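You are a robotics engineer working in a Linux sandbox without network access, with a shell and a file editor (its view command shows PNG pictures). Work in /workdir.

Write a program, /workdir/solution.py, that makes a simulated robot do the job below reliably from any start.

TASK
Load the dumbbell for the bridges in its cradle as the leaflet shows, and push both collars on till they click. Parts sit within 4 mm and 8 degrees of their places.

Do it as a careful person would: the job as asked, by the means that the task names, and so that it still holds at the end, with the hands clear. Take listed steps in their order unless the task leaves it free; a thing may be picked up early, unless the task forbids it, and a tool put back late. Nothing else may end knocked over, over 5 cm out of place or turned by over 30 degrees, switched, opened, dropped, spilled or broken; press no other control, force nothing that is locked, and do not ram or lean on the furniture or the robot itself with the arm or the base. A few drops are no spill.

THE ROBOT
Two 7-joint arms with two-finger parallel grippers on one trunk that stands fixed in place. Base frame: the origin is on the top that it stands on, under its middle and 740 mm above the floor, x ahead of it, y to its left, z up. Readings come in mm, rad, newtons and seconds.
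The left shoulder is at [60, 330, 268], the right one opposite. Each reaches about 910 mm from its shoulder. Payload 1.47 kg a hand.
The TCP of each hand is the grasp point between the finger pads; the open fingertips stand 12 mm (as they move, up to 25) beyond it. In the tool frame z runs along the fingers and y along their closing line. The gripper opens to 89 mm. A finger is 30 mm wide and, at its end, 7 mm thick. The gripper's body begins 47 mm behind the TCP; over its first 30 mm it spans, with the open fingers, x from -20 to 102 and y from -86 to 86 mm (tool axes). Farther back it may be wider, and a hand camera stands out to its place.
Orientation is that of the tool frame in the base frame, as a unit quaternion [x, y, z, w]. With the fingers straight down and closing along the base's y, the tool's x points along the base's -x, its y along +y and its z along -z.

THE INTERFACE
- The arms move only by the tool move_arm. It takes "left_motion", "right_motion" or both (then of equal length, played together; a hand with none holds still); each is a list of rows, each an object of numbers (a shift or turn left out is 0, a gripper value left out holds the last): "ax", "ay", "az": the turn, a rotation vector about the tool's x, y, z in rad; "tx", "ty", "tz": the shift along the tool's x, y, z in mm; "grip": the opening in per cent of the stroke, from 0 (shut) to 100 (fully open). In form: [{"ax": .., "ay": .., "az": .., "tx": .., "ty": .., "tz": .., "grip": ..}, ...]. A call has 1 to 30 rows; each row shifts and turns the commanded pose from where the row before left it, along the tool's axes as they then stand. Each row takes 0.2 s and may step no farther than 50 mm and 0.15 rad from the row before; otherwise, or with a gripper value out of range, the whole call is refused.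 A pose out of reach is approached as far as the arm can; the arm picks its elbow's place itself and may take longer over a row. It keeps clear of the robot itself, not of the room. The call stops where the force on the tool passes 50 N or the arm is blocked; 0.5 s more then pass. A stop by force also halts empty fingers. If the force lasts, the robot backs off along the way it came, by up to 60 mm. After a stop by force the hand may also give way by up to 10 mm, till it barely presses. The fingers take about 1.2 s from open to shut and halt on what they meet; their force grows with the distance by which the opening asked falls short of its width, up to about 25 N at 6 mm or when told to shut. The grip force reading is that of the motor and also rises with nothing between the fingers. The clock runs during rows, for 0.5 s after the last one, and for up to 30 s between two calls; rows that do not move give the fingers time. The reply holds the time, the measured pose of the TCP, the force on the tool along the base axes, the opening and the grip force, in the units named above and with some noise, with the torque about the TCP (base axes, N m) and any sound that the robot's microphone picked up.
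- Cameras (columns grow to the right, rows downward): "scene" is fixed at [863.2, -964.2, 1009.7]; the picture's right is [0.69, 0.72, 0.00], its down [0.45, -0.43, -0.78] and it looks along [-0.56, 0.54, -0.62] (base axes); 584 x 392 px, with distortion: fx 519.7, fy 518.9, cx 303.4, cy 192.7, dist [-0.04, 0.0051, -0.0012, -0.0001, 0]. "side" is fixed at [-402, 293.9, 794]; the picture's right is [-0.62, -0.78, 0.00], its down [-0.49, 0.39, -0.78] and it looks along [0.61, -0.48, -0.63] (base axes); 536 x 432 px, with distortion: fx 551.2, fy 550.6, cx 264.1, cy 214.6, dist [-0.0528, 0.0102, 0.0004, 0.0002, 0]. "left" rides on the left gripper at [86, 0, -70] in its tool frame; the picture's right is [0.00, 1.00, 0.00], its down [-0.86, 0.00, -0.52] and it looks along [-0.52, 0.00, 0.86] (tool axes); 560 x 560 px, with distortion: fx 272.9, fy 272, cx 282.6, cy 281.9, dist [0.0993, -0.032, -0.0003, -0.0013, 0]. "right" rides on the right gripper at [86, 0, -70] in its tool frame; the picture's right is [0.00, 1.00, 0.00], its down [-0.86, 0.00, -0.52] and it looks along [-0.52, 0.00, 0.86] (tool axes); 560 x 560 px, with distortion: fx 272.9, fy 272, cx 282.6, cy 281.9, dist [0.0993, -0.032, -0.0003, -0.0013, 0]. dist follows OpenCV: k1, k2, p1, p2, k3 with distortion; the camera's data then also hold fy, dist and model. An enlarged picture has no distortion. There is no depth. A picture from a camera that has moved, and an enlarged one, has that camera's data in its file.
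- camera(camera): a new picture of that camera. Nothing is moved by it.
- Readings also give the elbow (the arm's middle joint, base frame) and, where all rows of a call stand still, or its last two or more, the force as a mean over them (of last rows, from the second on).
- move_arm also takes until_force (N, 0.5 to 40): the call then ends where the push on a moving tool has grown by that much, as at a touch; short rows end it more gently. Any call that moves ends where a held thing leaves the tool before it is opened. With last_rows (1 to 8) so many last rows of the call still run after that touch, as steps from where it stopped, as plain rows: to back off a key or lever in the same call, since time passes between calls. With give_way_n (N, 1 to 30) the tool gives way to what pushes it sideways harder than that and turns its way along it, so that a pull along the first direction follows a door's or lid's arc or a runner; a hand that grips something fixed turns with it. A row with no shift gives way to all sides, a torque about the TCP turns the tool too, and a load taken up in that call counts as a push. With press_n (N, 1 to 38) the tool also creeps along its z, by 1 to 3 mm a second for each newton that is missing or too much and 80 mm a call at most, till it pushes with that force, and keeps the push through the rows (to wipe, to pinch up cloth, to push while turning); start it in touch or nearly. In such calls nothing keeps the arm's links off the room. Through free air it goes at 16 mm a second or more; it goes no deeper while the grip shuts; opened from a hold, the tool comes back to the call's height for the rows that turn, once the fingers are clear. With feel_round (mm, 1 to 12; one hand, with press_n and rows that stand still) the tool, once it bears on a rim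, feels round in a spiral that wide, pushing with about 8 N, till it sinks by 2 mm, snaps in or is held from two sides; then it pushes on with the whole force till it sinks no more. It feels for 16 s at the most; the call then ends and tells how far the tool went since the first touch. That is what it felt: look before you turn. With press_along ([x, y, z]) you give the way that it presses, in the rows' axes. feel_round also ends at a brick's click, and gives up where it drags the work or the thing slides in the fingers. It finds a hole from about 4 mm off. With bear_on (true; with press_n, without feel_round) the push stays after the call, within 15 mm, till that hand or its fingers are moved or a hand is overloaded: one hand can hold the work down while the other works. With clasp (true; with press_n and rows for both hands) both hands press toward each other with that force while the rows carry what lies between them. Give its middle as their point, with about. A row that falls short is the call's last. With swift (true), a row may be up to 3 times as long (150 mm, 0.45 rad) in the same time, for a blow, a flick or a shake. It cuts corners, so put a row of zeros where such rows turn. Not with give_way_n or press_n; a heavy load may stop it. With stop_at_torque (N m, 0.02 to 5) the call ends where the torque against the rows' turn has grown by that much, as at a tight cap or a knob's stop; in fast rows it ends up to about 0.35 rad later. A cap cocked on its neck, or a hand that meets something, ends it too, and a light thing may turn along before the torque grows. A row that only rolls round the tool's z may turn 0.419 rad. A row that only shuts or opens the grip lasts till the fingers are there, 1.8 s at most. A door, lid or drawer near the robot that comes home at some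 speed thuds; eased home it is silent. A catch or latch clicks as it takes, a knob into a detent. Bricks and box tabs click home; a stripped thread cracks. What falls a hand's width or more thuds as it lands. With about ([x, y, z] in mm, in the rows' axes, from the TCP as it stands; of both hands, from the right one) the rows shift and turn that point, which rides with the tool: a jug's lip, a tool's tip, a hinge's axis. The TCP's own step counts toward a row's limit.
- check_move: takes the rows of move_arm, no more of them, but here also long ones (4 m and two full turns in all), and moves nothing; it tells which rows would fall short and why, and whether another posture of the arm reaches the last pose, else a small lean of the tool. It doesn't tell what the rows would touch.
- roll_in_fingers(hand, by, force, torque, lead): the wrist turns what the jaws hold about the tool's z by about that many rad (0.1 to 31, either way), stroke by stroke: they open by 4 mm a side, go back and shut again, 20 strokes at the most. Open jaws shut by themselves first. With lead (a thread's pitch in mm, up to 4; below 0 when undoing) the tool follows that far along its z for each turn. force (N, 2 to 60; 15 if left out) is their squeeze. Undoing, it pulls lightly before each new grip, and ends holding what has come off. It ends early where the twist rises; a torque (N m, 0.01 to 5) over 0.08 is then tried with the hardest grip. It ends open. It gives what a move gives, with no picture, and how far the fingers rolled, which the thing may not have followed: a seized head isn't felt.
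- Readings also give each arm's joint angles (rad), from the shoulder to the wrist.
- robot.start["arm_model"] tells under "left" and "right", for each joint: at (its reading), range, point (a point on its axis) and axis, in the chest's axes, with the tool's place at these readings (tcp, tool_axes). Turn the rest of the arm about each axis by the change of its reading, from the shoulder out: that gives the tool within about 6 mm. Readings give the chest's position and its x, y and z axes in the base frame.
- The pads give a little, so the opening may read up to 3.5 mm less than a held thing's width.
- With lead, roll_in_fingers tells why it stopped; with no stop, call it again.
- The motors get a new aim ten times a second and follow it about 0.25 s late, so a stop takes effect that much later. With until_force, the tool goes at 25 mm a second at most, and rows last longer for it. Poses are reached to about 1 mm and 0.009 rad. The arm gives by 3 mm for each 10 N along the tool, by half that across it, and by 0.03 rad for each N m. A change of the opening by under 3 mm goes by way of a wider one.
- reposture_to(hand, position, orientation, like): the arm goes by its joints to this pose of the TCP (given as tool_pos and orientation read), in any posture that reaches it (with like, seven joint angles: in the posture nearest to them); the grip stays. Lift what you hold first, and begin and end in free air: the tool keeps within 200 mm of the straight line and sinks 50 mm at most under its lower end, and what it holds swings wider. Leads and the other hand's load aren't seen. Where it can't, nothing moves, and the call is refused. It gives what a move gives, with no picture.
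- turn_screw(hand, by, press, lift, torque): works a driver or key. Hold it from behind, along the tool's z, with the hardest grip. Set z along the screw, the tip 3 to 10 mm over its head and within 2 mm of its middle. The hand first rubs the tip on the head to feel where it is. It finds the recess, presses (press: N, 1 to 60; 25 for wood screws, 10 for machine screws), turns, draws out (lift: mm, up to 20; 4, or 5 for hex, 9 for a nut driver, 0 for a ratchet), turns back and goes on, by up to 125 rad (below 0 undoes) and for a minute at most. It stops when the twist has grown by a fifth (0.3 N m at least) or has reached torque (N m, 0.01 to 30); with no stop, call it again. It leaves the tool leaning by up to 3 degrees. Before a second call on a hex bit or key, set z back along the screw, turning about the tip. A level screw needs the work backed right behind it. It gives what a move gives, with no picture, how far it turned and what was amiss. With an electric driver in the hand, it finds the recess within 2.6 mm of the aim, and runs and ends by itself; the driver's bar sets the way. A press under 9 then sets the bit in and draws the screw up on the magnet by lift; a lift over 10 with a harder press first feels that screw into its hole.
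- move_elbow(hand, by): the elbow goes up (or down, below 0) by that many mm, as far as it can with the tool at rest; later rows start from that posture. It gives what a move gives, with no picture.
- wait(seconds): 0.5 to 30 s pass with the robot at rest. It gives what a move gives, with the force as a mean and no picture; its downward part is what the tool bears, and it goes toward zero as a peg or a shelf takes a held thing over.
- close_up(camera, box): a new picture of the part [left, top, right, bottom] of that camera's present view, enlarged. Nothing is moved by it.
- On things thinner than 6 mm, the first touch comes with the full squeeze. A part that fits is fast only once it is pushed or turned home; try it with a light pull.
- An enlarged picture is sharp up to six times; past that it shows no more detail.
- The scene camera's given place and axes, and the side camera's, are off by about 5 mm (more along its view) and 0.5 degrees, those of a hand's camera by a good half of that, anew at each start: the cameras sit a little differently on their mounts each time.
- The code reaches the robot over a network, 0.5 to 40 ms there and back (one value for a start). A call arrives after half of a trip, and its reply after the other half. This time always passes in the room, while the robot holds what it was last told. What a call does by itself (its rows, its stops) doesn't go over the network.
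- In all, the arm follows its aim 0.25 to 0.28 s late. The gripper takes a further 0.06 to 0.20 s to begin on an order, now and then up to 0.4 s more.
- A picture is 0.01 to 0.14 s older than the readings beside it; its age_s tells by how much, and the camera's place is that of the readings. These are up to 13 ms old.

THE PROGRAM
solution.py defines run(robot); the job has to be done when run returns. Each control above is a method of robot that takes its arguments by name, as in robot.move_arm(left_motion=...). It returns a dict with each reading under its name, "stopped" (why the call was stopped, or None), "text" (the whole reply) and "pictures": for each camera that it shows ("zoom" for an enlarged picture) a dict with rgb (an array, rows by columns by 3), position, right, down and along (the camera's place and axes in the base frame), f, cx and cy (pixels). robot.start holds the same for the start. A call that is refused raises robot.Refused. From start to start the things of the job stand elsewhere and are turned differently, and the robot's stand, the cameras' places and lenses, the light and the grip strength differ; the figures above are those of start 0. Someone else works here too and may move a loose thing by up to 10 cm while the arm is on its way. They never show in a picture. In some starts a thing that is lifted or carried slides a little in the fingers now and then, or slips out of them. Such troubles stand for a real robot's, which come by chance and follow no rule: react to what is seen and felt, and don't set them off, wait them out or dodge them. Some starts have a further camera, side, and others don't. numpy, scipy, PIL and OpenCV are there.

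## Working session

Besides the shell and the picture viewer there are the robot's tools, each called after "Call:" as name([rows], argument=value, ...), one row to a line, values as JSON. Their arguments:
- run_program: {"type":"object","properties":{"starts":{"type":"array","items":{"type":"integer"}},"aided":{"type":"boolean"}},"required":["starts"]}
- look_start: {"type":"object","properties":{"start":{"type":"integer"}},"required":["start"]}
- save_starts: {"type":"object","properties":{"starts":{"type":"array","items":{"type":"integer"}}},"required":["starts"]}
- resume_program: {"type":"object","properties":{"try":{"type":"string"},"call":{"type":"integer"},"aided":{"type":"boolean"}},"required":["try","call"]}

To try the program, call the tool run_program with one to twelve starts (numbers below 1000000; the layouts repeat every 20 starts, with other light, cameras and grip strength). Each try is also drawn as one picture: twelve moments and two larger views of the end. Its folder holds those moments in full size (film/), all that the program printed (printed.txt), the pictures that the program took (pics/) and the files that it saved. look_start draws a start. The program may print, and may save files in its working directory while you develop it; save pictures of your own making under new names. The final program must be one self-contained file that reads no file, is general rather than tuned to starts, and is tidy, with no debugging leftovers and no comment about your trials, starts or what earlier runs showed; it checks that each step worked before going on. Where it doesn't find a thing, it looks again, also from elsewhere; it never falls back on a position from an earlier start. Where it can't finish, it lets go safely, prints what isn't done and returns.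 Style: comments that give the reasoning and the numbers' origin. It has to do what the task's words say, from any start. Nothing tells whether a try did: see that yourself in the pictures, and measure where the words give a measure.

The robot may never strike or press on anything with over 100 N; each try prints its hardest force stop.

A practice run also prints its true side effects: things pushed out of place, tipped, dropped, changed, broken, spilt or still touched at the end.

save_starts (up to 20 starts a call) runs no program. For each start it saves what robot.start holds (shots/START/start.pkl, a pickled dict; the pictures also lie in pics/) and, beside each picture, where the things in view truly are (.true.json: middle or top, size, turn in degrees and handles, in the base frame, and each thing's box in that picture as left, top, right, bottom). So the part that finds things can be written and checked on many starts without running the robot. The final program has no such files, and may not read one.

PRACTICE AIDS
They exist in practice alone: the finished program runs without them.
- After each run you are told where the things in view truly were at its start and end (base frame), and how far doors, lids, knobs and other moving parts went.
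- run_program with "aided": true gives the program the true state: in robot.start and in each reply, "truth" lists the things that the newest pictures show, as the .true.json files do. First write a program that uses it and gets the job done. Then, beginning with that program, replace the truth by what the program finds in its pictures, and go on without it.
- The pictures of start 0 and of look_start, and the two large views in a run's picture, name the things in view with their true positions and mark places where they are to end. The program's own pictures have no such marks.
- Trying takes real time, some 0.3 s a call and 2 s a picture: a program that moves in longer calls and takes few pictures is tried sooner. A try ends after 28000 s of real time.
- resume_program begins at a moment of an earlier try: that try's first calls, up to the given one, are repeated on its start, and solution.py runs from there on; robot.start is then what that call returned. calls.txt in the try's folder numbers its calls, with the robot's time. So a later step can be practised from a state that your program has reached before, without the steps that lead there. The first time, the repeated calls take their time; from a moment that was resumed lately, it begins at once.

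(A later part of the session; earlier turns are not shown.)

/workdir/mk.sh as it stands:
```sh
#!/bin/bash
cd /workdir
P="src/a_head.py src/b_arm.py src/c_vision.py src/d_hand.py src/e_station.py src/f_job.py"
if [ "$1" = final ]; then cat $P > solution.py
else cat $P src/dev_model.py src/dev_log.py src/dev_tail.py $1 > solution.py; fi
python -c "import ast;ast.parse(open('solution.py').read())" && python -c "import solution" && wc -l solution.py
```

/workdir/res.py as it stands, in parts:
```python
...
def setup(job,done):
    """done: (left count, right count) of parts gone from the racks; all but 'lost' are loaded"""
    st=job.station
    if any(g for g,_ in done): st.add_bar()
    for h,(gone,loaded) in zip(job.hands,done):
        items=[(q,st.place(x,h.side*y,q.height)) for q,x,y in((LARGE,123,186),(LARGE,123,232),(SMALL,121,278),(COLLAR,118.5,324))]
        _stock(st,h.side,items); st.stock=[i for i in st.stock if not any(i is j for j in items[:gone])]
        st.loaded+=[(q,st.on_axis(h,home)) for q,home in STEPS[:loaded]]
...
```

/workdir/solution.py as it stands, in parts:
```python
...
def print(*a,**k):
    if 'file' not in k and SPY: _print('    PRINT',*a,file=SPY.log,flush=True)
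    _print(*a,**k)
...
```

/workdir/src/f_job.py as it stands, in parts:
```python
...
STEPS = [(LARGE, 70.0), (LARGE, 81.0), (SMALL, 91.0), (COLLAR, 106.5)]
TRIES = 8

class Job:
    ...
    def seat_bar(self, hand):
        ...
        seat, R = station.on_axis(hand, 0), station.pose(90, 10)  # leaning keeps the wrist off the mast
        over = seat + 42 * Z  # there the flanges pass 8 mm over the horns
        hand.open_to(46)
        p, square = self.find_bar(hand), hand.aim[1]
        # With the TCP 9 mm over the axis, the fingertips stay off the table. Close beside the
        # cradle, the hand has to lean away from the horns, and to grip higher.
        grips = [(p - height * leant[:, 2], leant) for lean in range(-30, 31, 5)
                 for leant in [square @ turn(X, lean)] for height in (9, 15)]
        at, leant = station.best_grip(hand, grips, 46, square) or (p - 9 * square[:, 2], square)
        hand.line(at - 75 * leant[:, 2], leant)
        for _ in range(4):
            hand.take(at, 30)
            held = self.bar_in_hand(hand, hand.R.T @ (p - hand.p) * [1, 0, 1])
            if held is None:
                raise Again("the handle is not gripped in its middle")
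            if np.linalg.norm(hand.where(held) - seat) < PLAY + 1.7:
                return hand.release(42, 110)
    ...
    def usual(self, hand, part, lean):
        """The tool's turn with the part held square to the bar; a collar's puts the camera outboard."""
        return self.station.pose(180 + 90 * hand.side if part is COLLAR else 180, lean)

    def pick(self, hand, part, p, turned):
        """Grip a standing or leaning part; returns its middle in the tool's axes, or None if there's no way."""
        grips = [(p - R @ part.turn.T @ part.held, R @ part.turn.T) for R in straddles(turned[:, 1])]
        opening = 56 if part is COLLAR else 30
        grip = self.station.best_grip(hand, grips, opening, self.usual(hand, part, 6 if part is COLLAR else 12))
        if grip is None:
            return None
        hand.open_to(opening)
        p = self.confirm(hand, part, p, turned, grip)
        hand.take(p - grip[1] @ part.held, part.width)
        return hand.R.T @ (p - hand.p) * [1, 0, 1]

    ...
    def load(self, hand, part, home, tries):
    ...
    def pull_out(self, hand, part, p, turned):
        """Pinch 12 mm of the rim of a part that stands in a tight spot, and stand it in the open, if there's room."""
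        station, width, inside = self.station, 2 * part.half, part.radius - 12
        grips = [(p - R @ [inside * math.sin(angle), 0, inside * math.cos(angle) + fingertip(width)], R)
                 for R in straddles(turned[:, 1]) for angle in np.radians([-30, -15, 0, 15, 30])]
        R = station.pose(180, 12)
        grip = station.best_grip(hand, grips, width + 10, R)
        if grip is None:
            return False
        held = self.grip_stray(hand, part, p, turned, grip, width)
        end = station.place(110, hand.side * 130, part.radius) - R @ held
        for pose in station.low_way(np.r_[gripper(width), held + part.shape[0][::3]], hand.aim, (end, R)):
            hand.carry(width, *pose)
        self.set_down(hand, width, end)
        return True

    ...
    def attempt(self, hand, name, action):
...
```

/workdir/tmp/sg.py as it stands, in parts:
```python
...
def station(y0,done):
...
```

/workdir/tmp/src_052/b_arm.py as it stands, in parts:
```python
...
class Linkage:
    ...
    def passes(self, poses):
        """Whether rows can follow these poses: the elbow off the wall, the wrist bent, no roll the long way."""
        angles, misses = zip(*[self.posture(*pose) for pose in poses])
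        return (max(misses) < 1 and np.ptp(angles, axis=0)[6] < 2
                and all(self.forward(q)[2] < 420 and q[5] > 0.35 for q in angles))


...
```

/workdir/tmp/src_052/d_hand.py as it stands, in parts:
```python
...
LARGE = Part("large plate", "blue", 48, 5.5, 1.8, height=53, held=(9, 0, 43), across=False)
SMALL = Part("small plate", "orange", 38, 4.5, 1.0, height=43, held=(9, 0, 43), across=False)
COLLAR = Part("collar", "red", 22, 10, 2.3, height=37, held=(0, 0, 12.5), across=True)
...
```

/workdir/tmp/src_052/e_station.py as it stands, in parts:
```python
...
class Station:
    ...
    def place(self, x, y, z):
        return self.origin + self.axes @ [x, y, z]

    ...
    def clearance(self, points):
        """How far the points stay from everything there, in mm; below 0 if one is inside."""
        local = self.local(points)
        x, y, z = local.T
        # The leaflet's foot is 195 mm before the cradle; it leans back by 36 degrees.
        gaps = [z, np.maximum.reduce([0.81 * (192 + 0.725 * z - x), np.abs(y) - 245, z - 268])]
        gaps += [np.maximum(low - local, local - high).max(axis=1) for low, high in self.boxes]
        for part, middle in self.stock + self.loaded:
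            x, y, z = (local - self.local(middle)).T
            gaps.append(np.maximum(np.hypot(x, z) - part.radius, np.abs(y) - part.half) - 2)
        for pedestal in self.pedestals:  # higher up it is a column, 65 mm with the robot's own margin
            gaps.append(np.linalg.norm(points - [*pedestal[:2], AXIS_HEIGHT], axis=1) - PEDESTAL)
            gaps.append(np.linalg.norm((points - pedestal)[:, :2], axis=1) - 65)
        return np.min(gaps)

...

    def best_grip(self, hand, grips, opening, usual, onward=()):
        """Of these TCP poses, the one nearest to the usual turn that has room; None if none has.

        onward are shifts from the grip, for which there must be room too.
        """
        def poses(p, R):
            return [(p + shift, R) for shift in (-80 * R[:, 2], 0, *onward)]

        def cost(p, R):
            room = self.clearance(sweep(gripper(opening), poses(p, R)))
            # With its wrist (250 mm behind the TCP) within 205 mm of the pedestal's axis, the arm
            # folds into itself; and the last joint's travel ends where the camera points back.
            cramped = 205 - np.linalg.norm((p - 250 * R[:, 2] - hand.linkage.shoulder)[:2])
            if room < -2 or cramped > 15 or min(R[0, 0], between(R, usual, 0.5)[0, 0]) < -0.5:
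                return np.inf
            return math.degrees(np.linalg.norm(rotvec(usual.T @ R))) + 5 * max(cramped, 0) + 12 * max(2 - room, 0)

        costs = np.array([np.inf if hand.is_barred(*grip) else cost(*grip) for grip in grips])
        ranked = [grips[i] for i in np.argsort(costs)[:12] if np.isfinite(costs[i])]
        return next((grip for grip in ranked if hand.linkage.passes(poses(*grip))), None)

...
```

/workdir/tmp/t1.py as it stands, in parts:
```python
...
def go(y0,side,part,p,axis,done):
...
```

```bash
cd /workdir; sed -n '/^671 /,/^702 /p' runs/053_start474/log.txt | grep -v -E 'close_up|wait|repo' | cut -c1-230; grep -n "leaflet" runs/053_start474/log.txt | cut -c1-200 | tail -5; ls runs/053_start474/film | tail -4
```

```text
671 1002s move r [274.7, -78.1, 199.7] F [0.2, -0.2, -0.6] M [-0.01, 0.0, 0.03] w 55.8 q [ 0.8  -0.34 -0.02  2.45  0.13  1.16 -0.84] W335  
    FIT confirm v96 [ 293.94 -111.18   22.01] moved [-0.11 -0.76  0.  ] axis [ 0.01  1.   -0.  ] share 1.00 [('lock', [294.0, -111.0, 21.0], 0.0, 90)]
675 1009s move r [290.4, -109.5, 73.9] F [0.2, 0.8, 0.8] M [-0.03, 0.0, -0.01] w 55.8 q [ 0.7  -0.23  0.08  2.8  -0.03  0.53  2.39] W335  
676 1010s move r [290.4, -111.0, 73.4] F [-0.5, 0.4, 0.1] M [0.0, -0.02, 0.0] w 55.8 q [ 0.7  -0.23  0.08  2.81 -0.03  0.53  2.38] W335  
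677 1011s move r [290.6, -110.6, 74.6] F [-0.5, 0.3, 0.3] M [0.01, 0.0, 0.01] w 55.8 q [ 0.7  -0.24  0.08  2.81 -0.03  0.53  2.38] W335  
      changed [('leaflet', 414, -22, 133, -91, 0)]
678 1013s move r [293.8, -111.8, 51.0] F [-1.1, -0.2, 0.5] M [0.01, -0.01, -0.03] w 55.8 q [ 0.68 -0.14  0.09  2.81 -0.06  0.43  2.39] W335 stopped in row 6 (right hand): UNTIL; the commanded pose now lies on the row's line, as fa
    PRINT the right collar at 106 mm: the fingers met something on their way in
      changed [('leaflet', 416, -22, 133, -90, 0)]
679 1014s move r [293.4, -112.0, 51.9] F [-0.6, -0.2, -0.2] M [0.0, 0.01, -0.04] w 66.1 q [ 0.68 -0.14  0.09  2.81 -0.05  0.43  2.39] W335  
680 1016s move r [288.1, -112.4, 140.3] F [-0.6, 0.7, -0.4] M [0.0, -0.02, 0.02] w 66.1 q [ 0.69 -0.44  0.09  2.74  0.01  0.8   2.35] W335  
      changed [('leaflet', 671, 0, 133, 90, 0)]
    FIT locate v100 [ 293.97 -110.39   20.7 ] moved [-0.76 -0.79  0.7 ] axis [0.01 1.   0.  ] share 1.00 [('lock', [294.0, -111.0, 21.0], 0.0, 90)]
694 1039s move r [274.8, -78.1, 200.0] F [0.1, -0.2, 1.0] M [0.01, -0.01, 0.01] w 56.0 q [ 0.8  -0.34 -0.01  2.45  0.13  1.16 -0.84] W335  
    FIT confirm v101 [ 294.16 -111.13   22.  ] moved [ 0.19 -0.74  0.  ] axis [0.01 1.   0.  ] share 0.97 [('lock', [294.0, -111.0, 21.0], 0.0, 90)]
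698 1046s move r [292.4, -111.0, 75.2] F [-0.1, -0.8, -0.4] M [-0.01, 0.02, -0.01] w 56.0 q [ 0.7  -0.23  0.07  2.8  -0.04  0.54  2.38] W335  
699 1047s move r [291.6, -110.8, 74.5] F [1.0, -0.9, 0.1] M [0.04, 0.0, -0.02] w 56.0 q [ 0.7  -0.23  0.07  2.81 -0.04  0.53  2.38] W335  
      changed [('leaflet', 417, -22, 133, -90, 0)]
700 1049s move r [292.3, -111.3, 42.5] F [-0.5, -0.5, 0.0] M [0.0, -0.01, 0.02] w 56.0 q [ 0.68 -0.11  0.09  2.82 -0.07  0.39  2.41] W335 stopped in row 7 (right hand): UNTIL; the commanded pose now lies on the row's line, as far 
    PRINT the right collar at 106 mm: the fingers met something on their way in
      changed [('leaflet', 419, -22, 133, -90, 0)]
701 1050s move r [292.1, -111.4, 42.4] F [-1.4, 0.1, 0.1] M [0.04, 0.04, 0.0] w 66.0 q [ 0.68 -0.11  0.09  2.82 -0.07  0.39  2.41] W335  
702 1052s move r [288.7, -110.5, 133.7] F [-0.4, 0.4, 1.1] M [0.0, 0.02, 0.04] w 66.0 q [ 0.7  -0.42  0.09  2.75  0.    0.77  2.36] W335  
971:      changed [('leaflet', 414, -22, 133, -91, 0)]
974:      changed [('leaflet', 416, -22, 133, -90, 0)]
981:      changed [('leaflet', 671, 0, 133, 90, 0)]
999:      changed [('leaflet', 417, -22, 133, -90, 0)]
1002:      changed [('leaflet', 419, -22, 133, -90, 0)]
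08_649s.png
09_763s.png
10_943s.png
11_1057s.png
```

```bash
cd /workdir; cat sv.py; python sv.py 053_start474 93 94 96 101
```

```text
# python sv.py RUN [who|indices...] : draw saved views with the fitted outline
exec(open('src/a_head.py').read()+open('src/c_vision.py').read()+open('src/d_hand.py').read().split('class Hand')[0])
exec(open('tv1.py').read().split("if __name__")[0].split('\n',1)[1])
def views(run):
    V=pickle.load(open('runs/%s/views.pkl'%run,'rb'))
    for v in V: v['pic']['rgb']=cv2.imdecode(v['pic']['rgb'],1)
    return V
if __name__=='__main__':
    V=views(sys.argv[1]); sel=sys.argv[2:]; ims=[]
    for i,v in enumerate(V):
        if str(i) in sel or v.get('who') in sel:
            w=View(v['pic'],v['mount'],v.get('gain',1.0)); im=draw(w,v['shape'],v['p'],v['R']) if 'who' in v else Image.fromarray(v['pic']['rgb'])
            ImageDraw.Draw(im).text((4,4),'%d %s'%(i,v.get('who')),fill=(255,255,0)); ims.append(im)
    n=len(ims); ims=[i.resize((560,560) if n<=6 else (400,400)) for i in ims]; montage(ims,min(n,3) if n<=6 else 4,'tmp/a.png')
```

```bash
cd /workdir; python - <<'E'
s=open('src/f_job.py').read()
s=s.replace("or (p - 9 * square[:, 2], square)","or (p - 15 * square[:, 2], square)")
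s=s.replace("TRIES = 8","TRIES = 10  # standing a fallen part up again takes up to three of them")
open('src/f_job.py','w').write(s)
s=open('src/e_station.py').read()
s=s.replace("# The leaflet's foot is 195 mm before the cradle; it leans back by 36 degrees.","# The leaflet's foot is 185 mm or more before the cradle; it leans back by 36 degrees.")
s=s.replace("(192 + 0.725 * z - x)","(185 + 0.725 * z - x)")
open('src/e_station.py','w').write(s)
E
cat > tmp/b1.py <<'E'
def body(job,spy):
    setup(job,[(0,0),(0,0)])
    job.attempt(job.left,'the bar',lambda t: job.seat_bar(job.left))
E
python res.py 053_start465 tmp/b1.py
```

```text
1331 solution.py
[124.60472138188705, -50.10674090095869, 0.0]
```

Call:
resume_program(try="053_start465", call=81, aided=true)

```text
start 465: the program ran to its end; ended at 166 s after 29 calls; force stops 0; side effects: none; picture: runs/054_start465/film.png
truly, at the start (base frame, mm): dumbbell bar middle [221.0, -78.0, 20.0], turned -173.0 degrees; large weight plate middle [248.0, 136.0, 53.0], turned 180.0 degrees; large weight plate middle [248.0, 182.0, 53.0], turned 180.0 degrees; small weight plate middle [247.0, 228.0, 43.0], turned 180.0 degrees; large weight plate middle [247.0, -236.0, 53.0], turned 180.0 degrees; large weight plate middle [247.0, -282.0, 53.0], turned 180.0 degrees; small weight plate middle [243.0, -328.0, 43.0], turned 0.0 degrees; lock collar middle [243.0, 274.0, 37.0], turned 180.0 degrees; lock collar middle [243.0, -374.0, 37.0], turned 0.0 degrees; leaflet middle [416.0, -50.0, 133.0], turned -90.0 degrees; leaflet middle [671.0, -50.0, 133.0], turned 90.0 degrees
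truly, at the end (base frame, mm): dumbbell bar middle [126.0, -52.0, 62.0], turned 0.0 degrees; large weight plate middle [248.0, 136.0, 53.0], turned 180.0 degrees; large weight plate middle [248.0, 182.0, 53.0], turned 180.0 degrees; small weight plate middle [247.0, 228.0, 43.0], turned 180.0 degrees; large weight plate middle [247.0, -236.0, 53.0], turned 180.0 degrees; large weight plate middle [247.0, -282.0, 53.0], turned 180.0 degrees; small weight plate middle [243.0, -328.0, 43.0], turned 0.0 degrees; lock collar middle [243.0, 274.0, 37.0], turned 180.0 degrees; lock collar middle [243.0, -374.0, 37.0], turned 0.0 degrees; leaflet middle [416.0, -50.0, 133.0], turned -90.0 degrees
calls 26 maxW 369
```

```bash
cd /workdir; cat > tmp/b1.py <<'E'
def body(job,spy):
    setup(job,[(3,3),(4,3)])
    h=job.right; job.missing.append('x'); job.attempt(h,'x',lambda t: job.load(h,COLLAR,106.5,1))
E
python res.py 053_start474 tmp/b1.py
```

```text
1331 solution.py
[124.55723318829736, 0.11548971732519897, 0.0]
```

Call:
resume_program(try="053_start474", call=657, aided=true)

```text
start 474: the program ran to its end; ended at 1136 s after 123 calls; force stops 0; side effects: none; picture: runs/055_start474/film.png
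truly, at the start (base frame, mm): dumbbell bar middle [248.0, -19.0, 20.0], turned -170.0 degrees; large weight plate middle [248.0, 186.0, 53.0], turned 180.0 degrees; large weight plate middle [248.0, 232.0, 53.0], turned -180.0 degrees; small weight plate middle [247.0, 278.0, 43.0], turned 180.0 degrees; large weight plate middle [248.0, -186.0, 53.0], turned 180.0 degrees; large weight plate middle [248.0, -232.0, 53.0], turned 180.0 degrees; small weight plate middle [243.0, -278.0, 43.0], turned 0.0 degrees; lock collar middle [243.0, 324.0, 37.0], turned 180.0 degrees; lock collar middle [243.0, -324.0, 37.0], turned 0.0 degrees; leaflet middle [412.0, -23.0, 133.0], turned -91.0 degrees; leaflet middle [671.0, 0.0, 133.0], turned 90.0 degrees
truly, at the end (base frame, mm): dumbbell bar middle [125.0, 2.0, 62.0], turned 0.0 degrees; large weight plate middle [125.0, 72.0, 60.0], turned -180.0 degrees; large weight plate middle [124.0, 83.0, 60.0], turned -180.0 degrees; small weight plate middle [125.0, 94.0, 61.0], turned 0.0 degrees; large weight plate middle [125.0, -69.0, 60.0], turned -180.0 degrees; large weight plate middle [126.0, -80.0, 61.0], turned 0.0 degrees; small weight plate middle [126.0, -90.0, 61.0], turned 0.0 degrees; lock collar middle [243.0, 324.0, 37.0], turned -180.0 degrees; lock collar middle [126.0, -106.0, 62.0], turned 0.0 degrees; leaflet middle [412.0, -23.0, 133.0], turned -91.0 degrees
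calls 120 maxW 335
```

```bash
cd /workdir; grep -v -E 'close_up|wait' runs/055_start474/log.txt | cut -c1-165 | sed -n 8,60p
```

```text
14 1000s move r [274.6, -77.8, 200.1] F [-0.8, 0.6, -0.8] M [-0.02, 0.03, 0.01] w 56.1 q [ 0.84 -0.34 -0.05  2.45  0.12  1.16 -0.83] W335  
15 1003s repo r [262.7, -93.3, 149.1] F [1.2, 0.3, -0.3] M [-0.01, -0.02, -0.01] w 56.1 q [ 0.9  -0.52  0.04  2.8  -0.17  0.77 -2.  ] W335  
16 1004s repo r [249.4, -109.9, 97.9] F [0.2, 0.7, -0.4] M [-0.03, 0.03, 0.0] w 56.1 q [ 1.2  -0.51 -0.15  3.   -1.02  0.63 -2.82] W335  
    FIT confirm v4 [ 293.5  -111.57   22.05] moved [-0.52 -1.28  0.  ] axis [-0.    1.   -0.01] share 1.00 [('lock', [294.0, -111.0, 21.0], 0.0, 90)]
19 1007s move r [266.2, -110.0, 67.1] F [0.3, -0.8, 0.5] M [-0.04, 0.01, -0.02] w 56.1 q [ 1.09 -0.31 -0.15  2.96 -1.25  0.49 -2.64] W335  
20 1007s move r [267.0, -111.2, 66.6] F [-0.1, 0.0, 0.6] M [0.01, 0.01, -0.02] w 56.1 q [ 1.09 -0.31 -0.15  2.96 -1.26  0.49 -2.64] W335  
21 1008s move r [267.0, -111.2, 67.8] F [0.0, -0.5, 0.7] M [-0.01, 0.01, -0.01] w 56.1 q [ 1.09 -0.32 -0.15  2.96 -1.25  0.49 -2.65] W335  
22 1010s move r [287.2, -112.0, 35.6] F [-1.7, -0.4, 3.2] M [0.04, 0.14, 0.02] w 56.4 q [ 1.01 -0.11 -0.18  2.87 -1.55  0.4  -2.41] W335  
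      changed [('lock', 296, -110, 21, 0, 90)]
23 1012s move r [288.0, -112.8, 34.5] F [0.3, 0.1, 0.3] M [0.0, -0.02, -0.02] w 42.5 q [ 1.01 -0.1  -0.18  2.87 -1.56  0.4  -2.41] W335  
      changed [('lock', 295, -108, 59, 0, 90)]
24 1015s move r [287.8, -111.4, 72.2] F [-0.9, 0.2, 0.0] M [-0.02, 0.01, -0.01] w 42.5 q [ 1.03 -0.3  -0.18  2.92 -1.27  0.46 -2.71] W335  
      changed [('lock', 296, -109, 59, 0, 90)]
    FIT part_in_hand v5 [ 295.83 -108.43   58.55] moved [ 1.18  1.83 -1.81] axis [ 0.    1.   -0.01] share 0.71 [('lock', [296.0, -109.0, 59.0], 0.0, 90)]
    FIT part_in_hand v5 [ 295.77 -108.5    58.59] moved [-5.86 -8.14 10.43] axis [ 0.    1.   -0.01] share 0.70 [('lock', [296.0, -109.0, 59.0], 0.0, 90)]
      changed [('lock', 238, -165, 60, 1, 91)]
27 1020s move r [242.3, -168.0, 74.4] F [0.3, 0.4, -0.4] M [-0.05, -0.01, -0.01] w 42.5 q [ 2.02 -1.9  -1.38  2.7  -1.26  1.94 -3.06] W335  
    FIT part_in_hand v6 [ 238.58 -164.89   59.36] moved [-0.41  1.87 -2.08] axis [-0.  1.  0.] share 0.71 [('lock', [238.0, -165.0, 60.0], 1.0, 91)]
    FIT part_in_hand v6 [ 237.05 -160.76   53.55] moved [ 2.77 -6.02  9.47] axis [-0.  1.  0.] share 0.56 [('lock', [238.0, -165.0, 60.0], 1.0, 91)]
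      changed [('lock', 239, -167, 63, 1, 91)]
30 1022s move r [243.3, -169.8, 77.3] F [0.6, -0.3, -0.1] M [0.04, 0.03, -0.01] w 42.5 q [ 2.02 -1.9  -1.37  2.69 -1.25  1.94 -3.07] W335  
      changed [('lock', 127, -151, 67, 0, 90)]
31 1028s move r [130.8, -153.4, 75.3] F [0.7, 1.3, -0.1] M [-0.01, 0.01, -0.06] w 42.5 q [ 2.   -1.73 -1.47  2.88 -1.09  1.67 -2.92] W335  
    FIT part_in_hand v7 [ 125.24 -146.42   61.62] moved [0.69 3.8  0.54] axis [ 0.  1. -0.] share 0.60 [('lock', [127.0, -151.0, 67.0], 0.0, 90)]
    FIT part_in_hand v7 [ 125.15 -146.26   61.43] moved [ 3.93 -6.03  7.62] axis [ 0.  1. -0.] share 0.59 [('lock', [127.0, -151.0, 67.0], 0.0, 90)]
      changed [('lock', 127, -147, 67, 0, 90)]
34 1030s move r [130.9, -150.1, 75.2] F [0.5, 0.1, 0.1] M [0.03, -0.03, 0.01] w 42.5 q [ 2.02 -1.73 -1.47  2.87 -1.09  1.66 -2.91] W335  
      changed [('lock', 127, -148, 67, 0, 90)]
      changed [('dumbbell', 125, 2, 62, 0, 90), ('large', 125, 72, 60, 180, 90), ('large', 125, 83, 60, 180, 90), ('small', 125, 93, 61, 0, 90), ('large', 124, -69, 
36 1032s move r [131.8, -146.4, 74.7] F [0.9, 0.5, -0.6] M [0.0, 0.02, -0.02] w 42.5 q [ 2.04 -1.73 -1.48  2.86 -1.1   1.66 -2.9 ] W335 stopped in row 4 (right hand)
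      changed [('lock', 127, -144, 66, 0, 90)]
      changed [('lock', 127, -143, 67, 0, 90)]
38 1035s move r [130.4, -145.7, 75.4] F [1.0, -1.9, -0.6] M [-0.05, 0.0, 0.0] w 42.5 q [ 2.05 -1.73 -1.47  2.86 -1.09  1.66 -2.89] W335 stopped in row 3 (right hand)
      changed [('lock', 126, -143, 68, 0, 90)]
      changed [('lock', 127, -143, 68, 0, 90)]
40 1037s move r [130.9, -145.8, 76.0] F [0.4, -0.3, -0.5] M [-0.05, 0.01, 0.0] w 42.5 q [ 2.05 -1.72 -1.47  2.85 -1.09  1.66 -2.89] W335 stopped in row 3 (right hand
      changed [('lock', 127, -143, 67, 1, 91)]
      changed [('lock', 127, -143, 66, 0, 90)]
42 1040s move r [130.8, -145.8, 75.0] F [0.1, -1.5, -0.3] M [-0.09, 0.02, 0.05] w 42.5 q [ 2.06 -1.72 -1.47  2.86 -1.09  1.65 -2.9 ] W335 stopped in row 3 (right han
      changed [('lock', 128, -143, 66, 0, 90)]
      changed [('lock', 127, -147, 66, 0, 90)]
44 1042s move r [130.7, -149.9, 74.5] F [-1.0, -0.5, 0.1] M [-0.04, -0.01, -0.01] w 42.5 q [ 2.02 -1.73 -1.48  2.87 -1.09  1.65 -2.91] W335  
    FIT part_in_hand v8 [ 124.82 -143.03   61.3 ] moved [0.46 3.63 1.06] axis [0. 1. 0.] share 0.58 [('lock', [127.0, -147.0, 66.0], 0.0, 90)]
    FIT part_in_hand v8 [ 124.86 -143.1    61.37] moved [ 3.88 -6.47  8.35] axis [0. 1. 0.] share 0.58 [('lock', [127.0, -147.0, 66.0], 0.0, 90)]
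      changed [('lock', 127, -147, 69, 0, 90)]
47 1044s move r [130.8, -149.9, 77.6] F [-0.6, -0.2, -0.1] M [-0.01, -0.02, 0.01] w 42.5 q [ 2.02 -1.73 -1.46  2.87 -1.08  1.66 -2.91] W335  
      changed [('lock', 127, -147, 70, 0, 90)]
48 1045s move r [131.1, -149.6, 78.4] F [0.7, 0.0, -0.2] M [0.01, 0.01, 0.03] w 42.5 q [ 2.02 -1.73 -1.46  2.87 -1.07  1.66 -2.91] W335  
      changed [('lock', 127, -143, 70, 0, 90)]
50 1048s move r [130.8, -145.8, 78.1] F [0.1, -1.5, -0.3] M [-0.03, -0.05, 0.01] w 42.5 q [ 2.04 -1.72 -1.46  2.86 -1.08  1.65 -2.9 ] W335 stopped in row 4 (right ha
      changed [('lock', 127, -143, 71, 0, 90)]
      changed [('lock', 127, -143, 70, 0, 90)]
52 1050s move r [130.8, -145.7, 78.7] F [-0.1, -1.4, 0.2] M [-0.01, -0.01, 0.02] w 42.5 q [ 2.06 -1.71 -1.46  2.85 -1.07  1.65 -2.89] W335 stopped in row 3 (right ha
```

```bash
cd /workdir; python - <<'E'
s=open('src/e_station.py').read()
s=s.replace('''    def best_grip(self, hand, grips, opening, usual, onward=()):
        """Of these TCP poses, the one nearest to the usual turn that has room; None if none has.

        onward are shifts from the grip, for which there must be room too.
        """''','''    def best_grip(self, hand, grips, opening, usual, onward=(), carried=False):
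        """Of these TCP poses, the one nearest to the usual turn that has room; None if none has.

        onward are shifts from the grip, for which there must be room too. What is to be carried
        goes on in rows, to the usual turn over the open table.
        """''')
s=s.replace('''        return next((grip for grip in ranked if hand.linkage.passes(poses(*grip))), None)''','''        after = [(self.place(115, hand.side * 150, 110), usual)] if carried else []
        return next((grip for grip in ranked if hand.linkage.passes(poses(*grip) + after)), None)''')
open('src/e_station.py','w').write(s)
s=open('src/b_arm.py').read()
s=s.replace("np.ptp(angles, axis=0)[6] < 2","np.ptp(angles, axis=0)[6] < 3")
open('src/b_arm.py','w').write(s)
s=open('src/f_job.py').read()
s=s.replace('''        opening = 56 if part is COLLAR else 30
        grip = self.station.best_grip(hand, grips, opening, self.usual(hand, part, 6 if part is COLLAR else 12))''','''        opening, lean = (56, 6) if part is COLLAR else (30, 12)
        grip = self.station.best_grip(hand, grips, opening, self.usual(hand, part, lean), carried=True)''')
s=s.replace("grip = station.best_grip(hand, grips, width + 10, R)\n","grip = station.best_grip(hand, grips, width + 10, R, carried=True)\n")
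open('src/f_job.py','w').write(s)
E
cat > tmp/t4.py <<'E'
exec(open('tmp/t1.py').read().split("go(-100,1,SMALL")[0])
go(0,-1,COLLAR,(294,-111,21),(0,1,0),[(3,3),(4,3)])
go(0,1,COLLAR,(294,111,21),(0,1,0),[(4,3),(4,3)])
for y0 in (0,-50,-100):
  for side in (1,-1):
    for k,(part,x,y) in enumerate(((LARGE,123,186),(LARGE,123,232),(SMALL,121,278),(COLLAR,118.5,324))):
        go(y0,side,part,(124.6+x,y0+side*y,part.height),(0,1,0),[(k+1,k),(k+1,k)])
E
python tmp/t4.py | paste - - | cut -c1-220
```

```text
   grip [ 286. -111.   53.] z [ 0.1   0.   -0.99] x [ 0.99 -0.    0.1 ] [ 0.76 -0.18  0.03  2.86 -0.18  0.39  0.95]	collar [ 294. -111.   21.] ['rescue', 'pull_out', 'grip_stray'] 4.7
   grip [286. 111.  53.] z [ 0.1   0.   -0.99] x [ 0.99 -0.    0.1 ] [ 0.38 -0.2   0.46  2.86  0.03  0.39  0.81]	collar [294. 111.  21.] ['rescue', 'pull_out', 'grip_stray'] 4.0
   grip [248. 186.  97.] z [-0.21  0.   -0.98] x [ 0.98  0.   -0.21] [-0.11 -0.58  0.72  2.84  0.55  1.04  0.14]	large plate [247.6 186.   53. ] ['pick'] 0.8
   grip [248. 232.  97.] z [-0.21  0.   -0.98] x [ 0.98  0.   -0.21] [-0.18 -0.67  0.65  2.9   0.51  1.08  0.01]	large plate [247.6 232.   53. ] ['pick'] 0.8
   grip [246. 278.  87.] z [-0.21  0.   -0.98] x [ 0.98  0.   -0.21] [-0.26 -0.69  0.57  2.97  0.45  1.04 -0.12]	small plate [245.6 278.   43. ] ['pick'] 0.8
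   grip [244. 324.  49.] z [-0.1   0.   -0.99] x [ 0.  1. -0.] [-0.34 -0.67  0.56  3.12  0.5   0.79  1.28]	collar [243.1 324.   37. ] ['pick'] 0.8
   grip [ 248. -186.   97.] z [-0.21  0.   -0.98] x [ 0.98  0.   -0.21] [ 0.59 -0.46 -0.03  2.86  0.13  0.92  0.48]	large plate [ 247.6 -186.    53. ] ['pick'] 0.9
   grip [ 248. -232.   97.] z [-0.21  0.   -0.98] x [ 0.98  0.   -0.21] [ 0.42 -0.56 -0.01  2.93  0.09  0.97  0.35]	large plate [ 247.6 -232.    53. ] ['pick'] 0.9
   grip [ 246. -278.   87.] z [-0.21  0.   -0.98] x [ 0.98  0.   -0.21] [ 0.22 -0.61  0.01  2.99  0.06  0.97  0.18]	small plate [ 245.6 -278.    43. ] ['pick'] 0.8
   grip [ 244. -324.   49.] z [-0.1   0.   -0.99] x [-0. -1.  0.] [ 0.01 -0.62  0.03  3.14  0.04  0.72  1.58]	collar [ 243.1 -324.    37. ] ['pick'] 1.0
   grip [248. 136.  97.] z [-0.21  0.   -0.98] x [ 0.98  0.   -0.21] [ 0.   -0.44  0.73  2.75  0.51  0.97  0.32]	large plate [247.6 136.   53. ] ['pick'] 0.9
   grip [248. 182.  97.] z [-0.21  0.   -0.98] x [ 0.98  0.   -0.21] [-0.1  -0.57  0.72  2.83  0.55  1.03  0.15]	large plate [247.6 182.   53. ] ['pick'] 0.9
   grip [246. 228.  87.] z [-0.21  0.   -0.98] x [ 0.98  0.   -0.21] [-0.17 -0.63  0.67  2.92  0.53  1.03  0.02]	small plate [245.6 228.   43. ] ['pick'] 0.8
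   grip [244. 274.  49.] z [-0.1   0.   -0.99] x [ 0.  1. -0.] [-0.22 -0.66  0.7   3.09  0.63  0.81  1.42]	collar [243.1 274.   37. ] ['pick'] 0.8
   grip [ 248. -236.   97.] z [-0.21  0.   -0.98] x [ 0.98  0.   -0.21] [ 0.4  -0.57 -0.01  2.93  0.09  0.97  0.33]	large plate [ 247.6 -236.    53. ] ['pick'] 1.0
   grip [ 248. -282.   97.] z [-0.21  0.   -0.98] x [ 0.98  0.   -0.21] [ 0.2  -0.63  0.    2.97  0.05  1.01  0.17]	large plate [ 247.6 -282.    53. ] ['pick'] 0.8
   grip [ 246. -328.   87.] z [-0.21  0.   -0.98] x [ 0.98  0.   -0.21] [ 0.01 -0.64  0.    3.    0.    0.98  0.01]	small plate [ 245.6 -328.    43. ] ['pick'] 0.9
   grip [ 244. -374.   49.] z [-0.1   0.   -0.99] x [-0. -1.  0.] [-0.16 -0.59 -0.08  3.13 -0.11  0.71  1.43]	collar [ 243.1 -374.    37. ] ['pick'] 1.1
   grip [248.  86.  97.] z [-0.21  0.   -0.98] x [ 0.98  0.   -0.21] [ 0.35 -0.24  0.49  2.66  0.34  0.87  0.57]	large plate [247.6  86.   53. ] ['pick'] 0.8
   grip [248. 132.  97.] z [-0.21  0.   -0.98] x [ 0.98  0.   -0.21] [ 0.02 -0.42  0.73  2.75  0.5   0.96  0.33]	large plate [247.6 132.   53. ] ['pick'] 0.9
   grip [246. 178.  87.] z [-0.21  0.   -0.98] x [ 0.98  0.   -0.21] [-0.08 -0.53  0.73  2.84  0.55  0.98  0.17]	small plate [245.6 178.   43. ] ['pick'] 0.9
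   grip [244. 224.  49.] z [-0.1   0.   -0.99] x [ 0.  1. -0.] [-0.11 -0.58  0.77  3.02  0.67  0.77  1.59]	collar [243.1 224.   37. ] ['pick'] 0.9
   grip [ 248. -286.   97.] z [-0.21  0.   -0.98] x [ 0.98  0.   -0.21] [ 0.19 -0.64  0.    2.97  0.05  1.01  0.16]	large plate [ 247.6 -286.    53. ] ['pick'] 0.7
   grip [ 248. -332.   97.] z [-0.21  0.   -0.98] x [ 0.98  0.   -0.21] [-0.01 -0.66  0.    2.98 -0.    1.03 -0.01]	large plate [ 247.6 -332.    53. ] ['pick'] 0.8
   grip [ 246. -378.   87.] z [-0.21  0.   -0.98] x [ 0.98  0.   -0.21] [-0.2  -0.61 -0.01  2.99 -0.06  0.97 -0.17]	small plate [ 245.6 -378.    43. ] ['pick'] 1.0
   grip [ 244. -424.   49.] z [-0.1   0.   -0.99] x [-0. -1.  0.] [-0.4  -0.5  -0.06  3.07 -0.12  0.66  1.22]	collar [ 243.1 -424.    37. ] ['pick'] 1.1
```

```bash
cd /workdir; python res.py 053_start474 tmp/b1.py
```

```text
1333 solution.py
[124.55723318829736, 0.11548971732519897, 0.0]
```

Call:
resume_program(try="053_start474", call=657, aided=true)

```text
start 474: the program ran to its end; ended at 1173 s after 124 calls; force stops 0; side effects: none; picture: runs/056_start474/film.png
truly, at the start (base frame, mm): dumbbell bar middle [248.0, -19.0, 20.0], turned -170.0 degrees; large weight plate middle [248.0, 186.0, 53.0], turned 180.0 degrees; large weight plate middle [248.0, 232.0, 53.0], turned -180.0 degrees; small weight plate middle [247.0, 278.0, 43.0], turned 180.0 degrees; large weight plate middle [248.0, -186.0, 53.0], turned 180.0 degrees; large weight plate middle [248.0, -232.0, 53.0], turned 180.0 degrees; small weight plate middle [243.0, -278.0, 43.0], turned 0.0 degrees; lock collar middle [243.0, 324.0, 37.0], turned 180.0 degrees; lock collar middle [243.0, -324.0, 37.0], turned 0.0 degrees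; leaflet middle [412.0, -23.0, 133.0], turned -91.0 degrees; leaflet middle [671.0, 0.0, 133.0], turned 90.0 degrees
truly, at the end (base frame, mm): dumbbell bar middle [124.0, 1.0, 62.0], turned 0.0 degrees; large weight plate middle [125.0, 71.0, 60.0], turned 180.0 degrees; large weight plate middle [125.0, 82.0, 60.0], turned 180.0 degrees; small weight plate middle [125.0, 92.0, 61.0], turned 0.0 degrees; large weight plate middle [124.0, -71.0, 60.0], turned 2.0 degrees; large weight plate middle [124.0, -82.0, 61.0], turned 1.0 degrees; small weight plate middle [124.0, -92.0, 61.0], turned 2.0 degrees; lock collar middle [243.0, 324.0, 37.0], turned -180.0 degrees; lock collar middle [124.0, -107.0, 62.0], turned 180.0 degrees; leaflet middle [412.0, -23.0, 133.0], turned -91.0 degrees
x: it slid down to the fingertips
x: the collar first had to be moved to where it can be gripped
calls 121 maxW 336
```

```bash
cd /workdir; cp -r src tmp/src_056; ./mk.sh final; grep -n -i -E "truth|debug|pickle|open\(|trial|start [0-9]|run [0-9]|TODO|spy" solution.py; awk 'length>120{print FILENAME": "FNR": "length}' solution.py; python - <<'E'
import ast,re,collections
src=open('/workdir/solution.py').read(); t=ast.parse(src)
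names=collections.Counter(re.findall(r'[A-Za-z_]\w*',src))
for n in ast.walk(t):
    if isinstance(n,(ast.FunctionDef,ast.ClassDef)) and names[n.name]<2: print('unused',n.name)
    if isinstance(n,ast.FunctionDef):
        st={x.id for x in ast.walk(n) if isinstance(x,ast.Name) and isinstance(x.ctx,ast.Store)}|{a.arg for a in n.args.args}
        ld={x.id for x in ast.walk(n) if isinstance(x,ast.Name) and isinstance(x.ctx,ast.Load)}
        u=st-ld-{'_','self'}
        if u: print(n.name,u)
for n in t.body:
    if isinstance(n,ast.Assign):
        for x in ast.walk(n.targets[0]):
            if isinstance(x,ast.Name) and names[x.id]<2: print('unused',x.id)
E
```

```text
1240 solution.py
unused run
```

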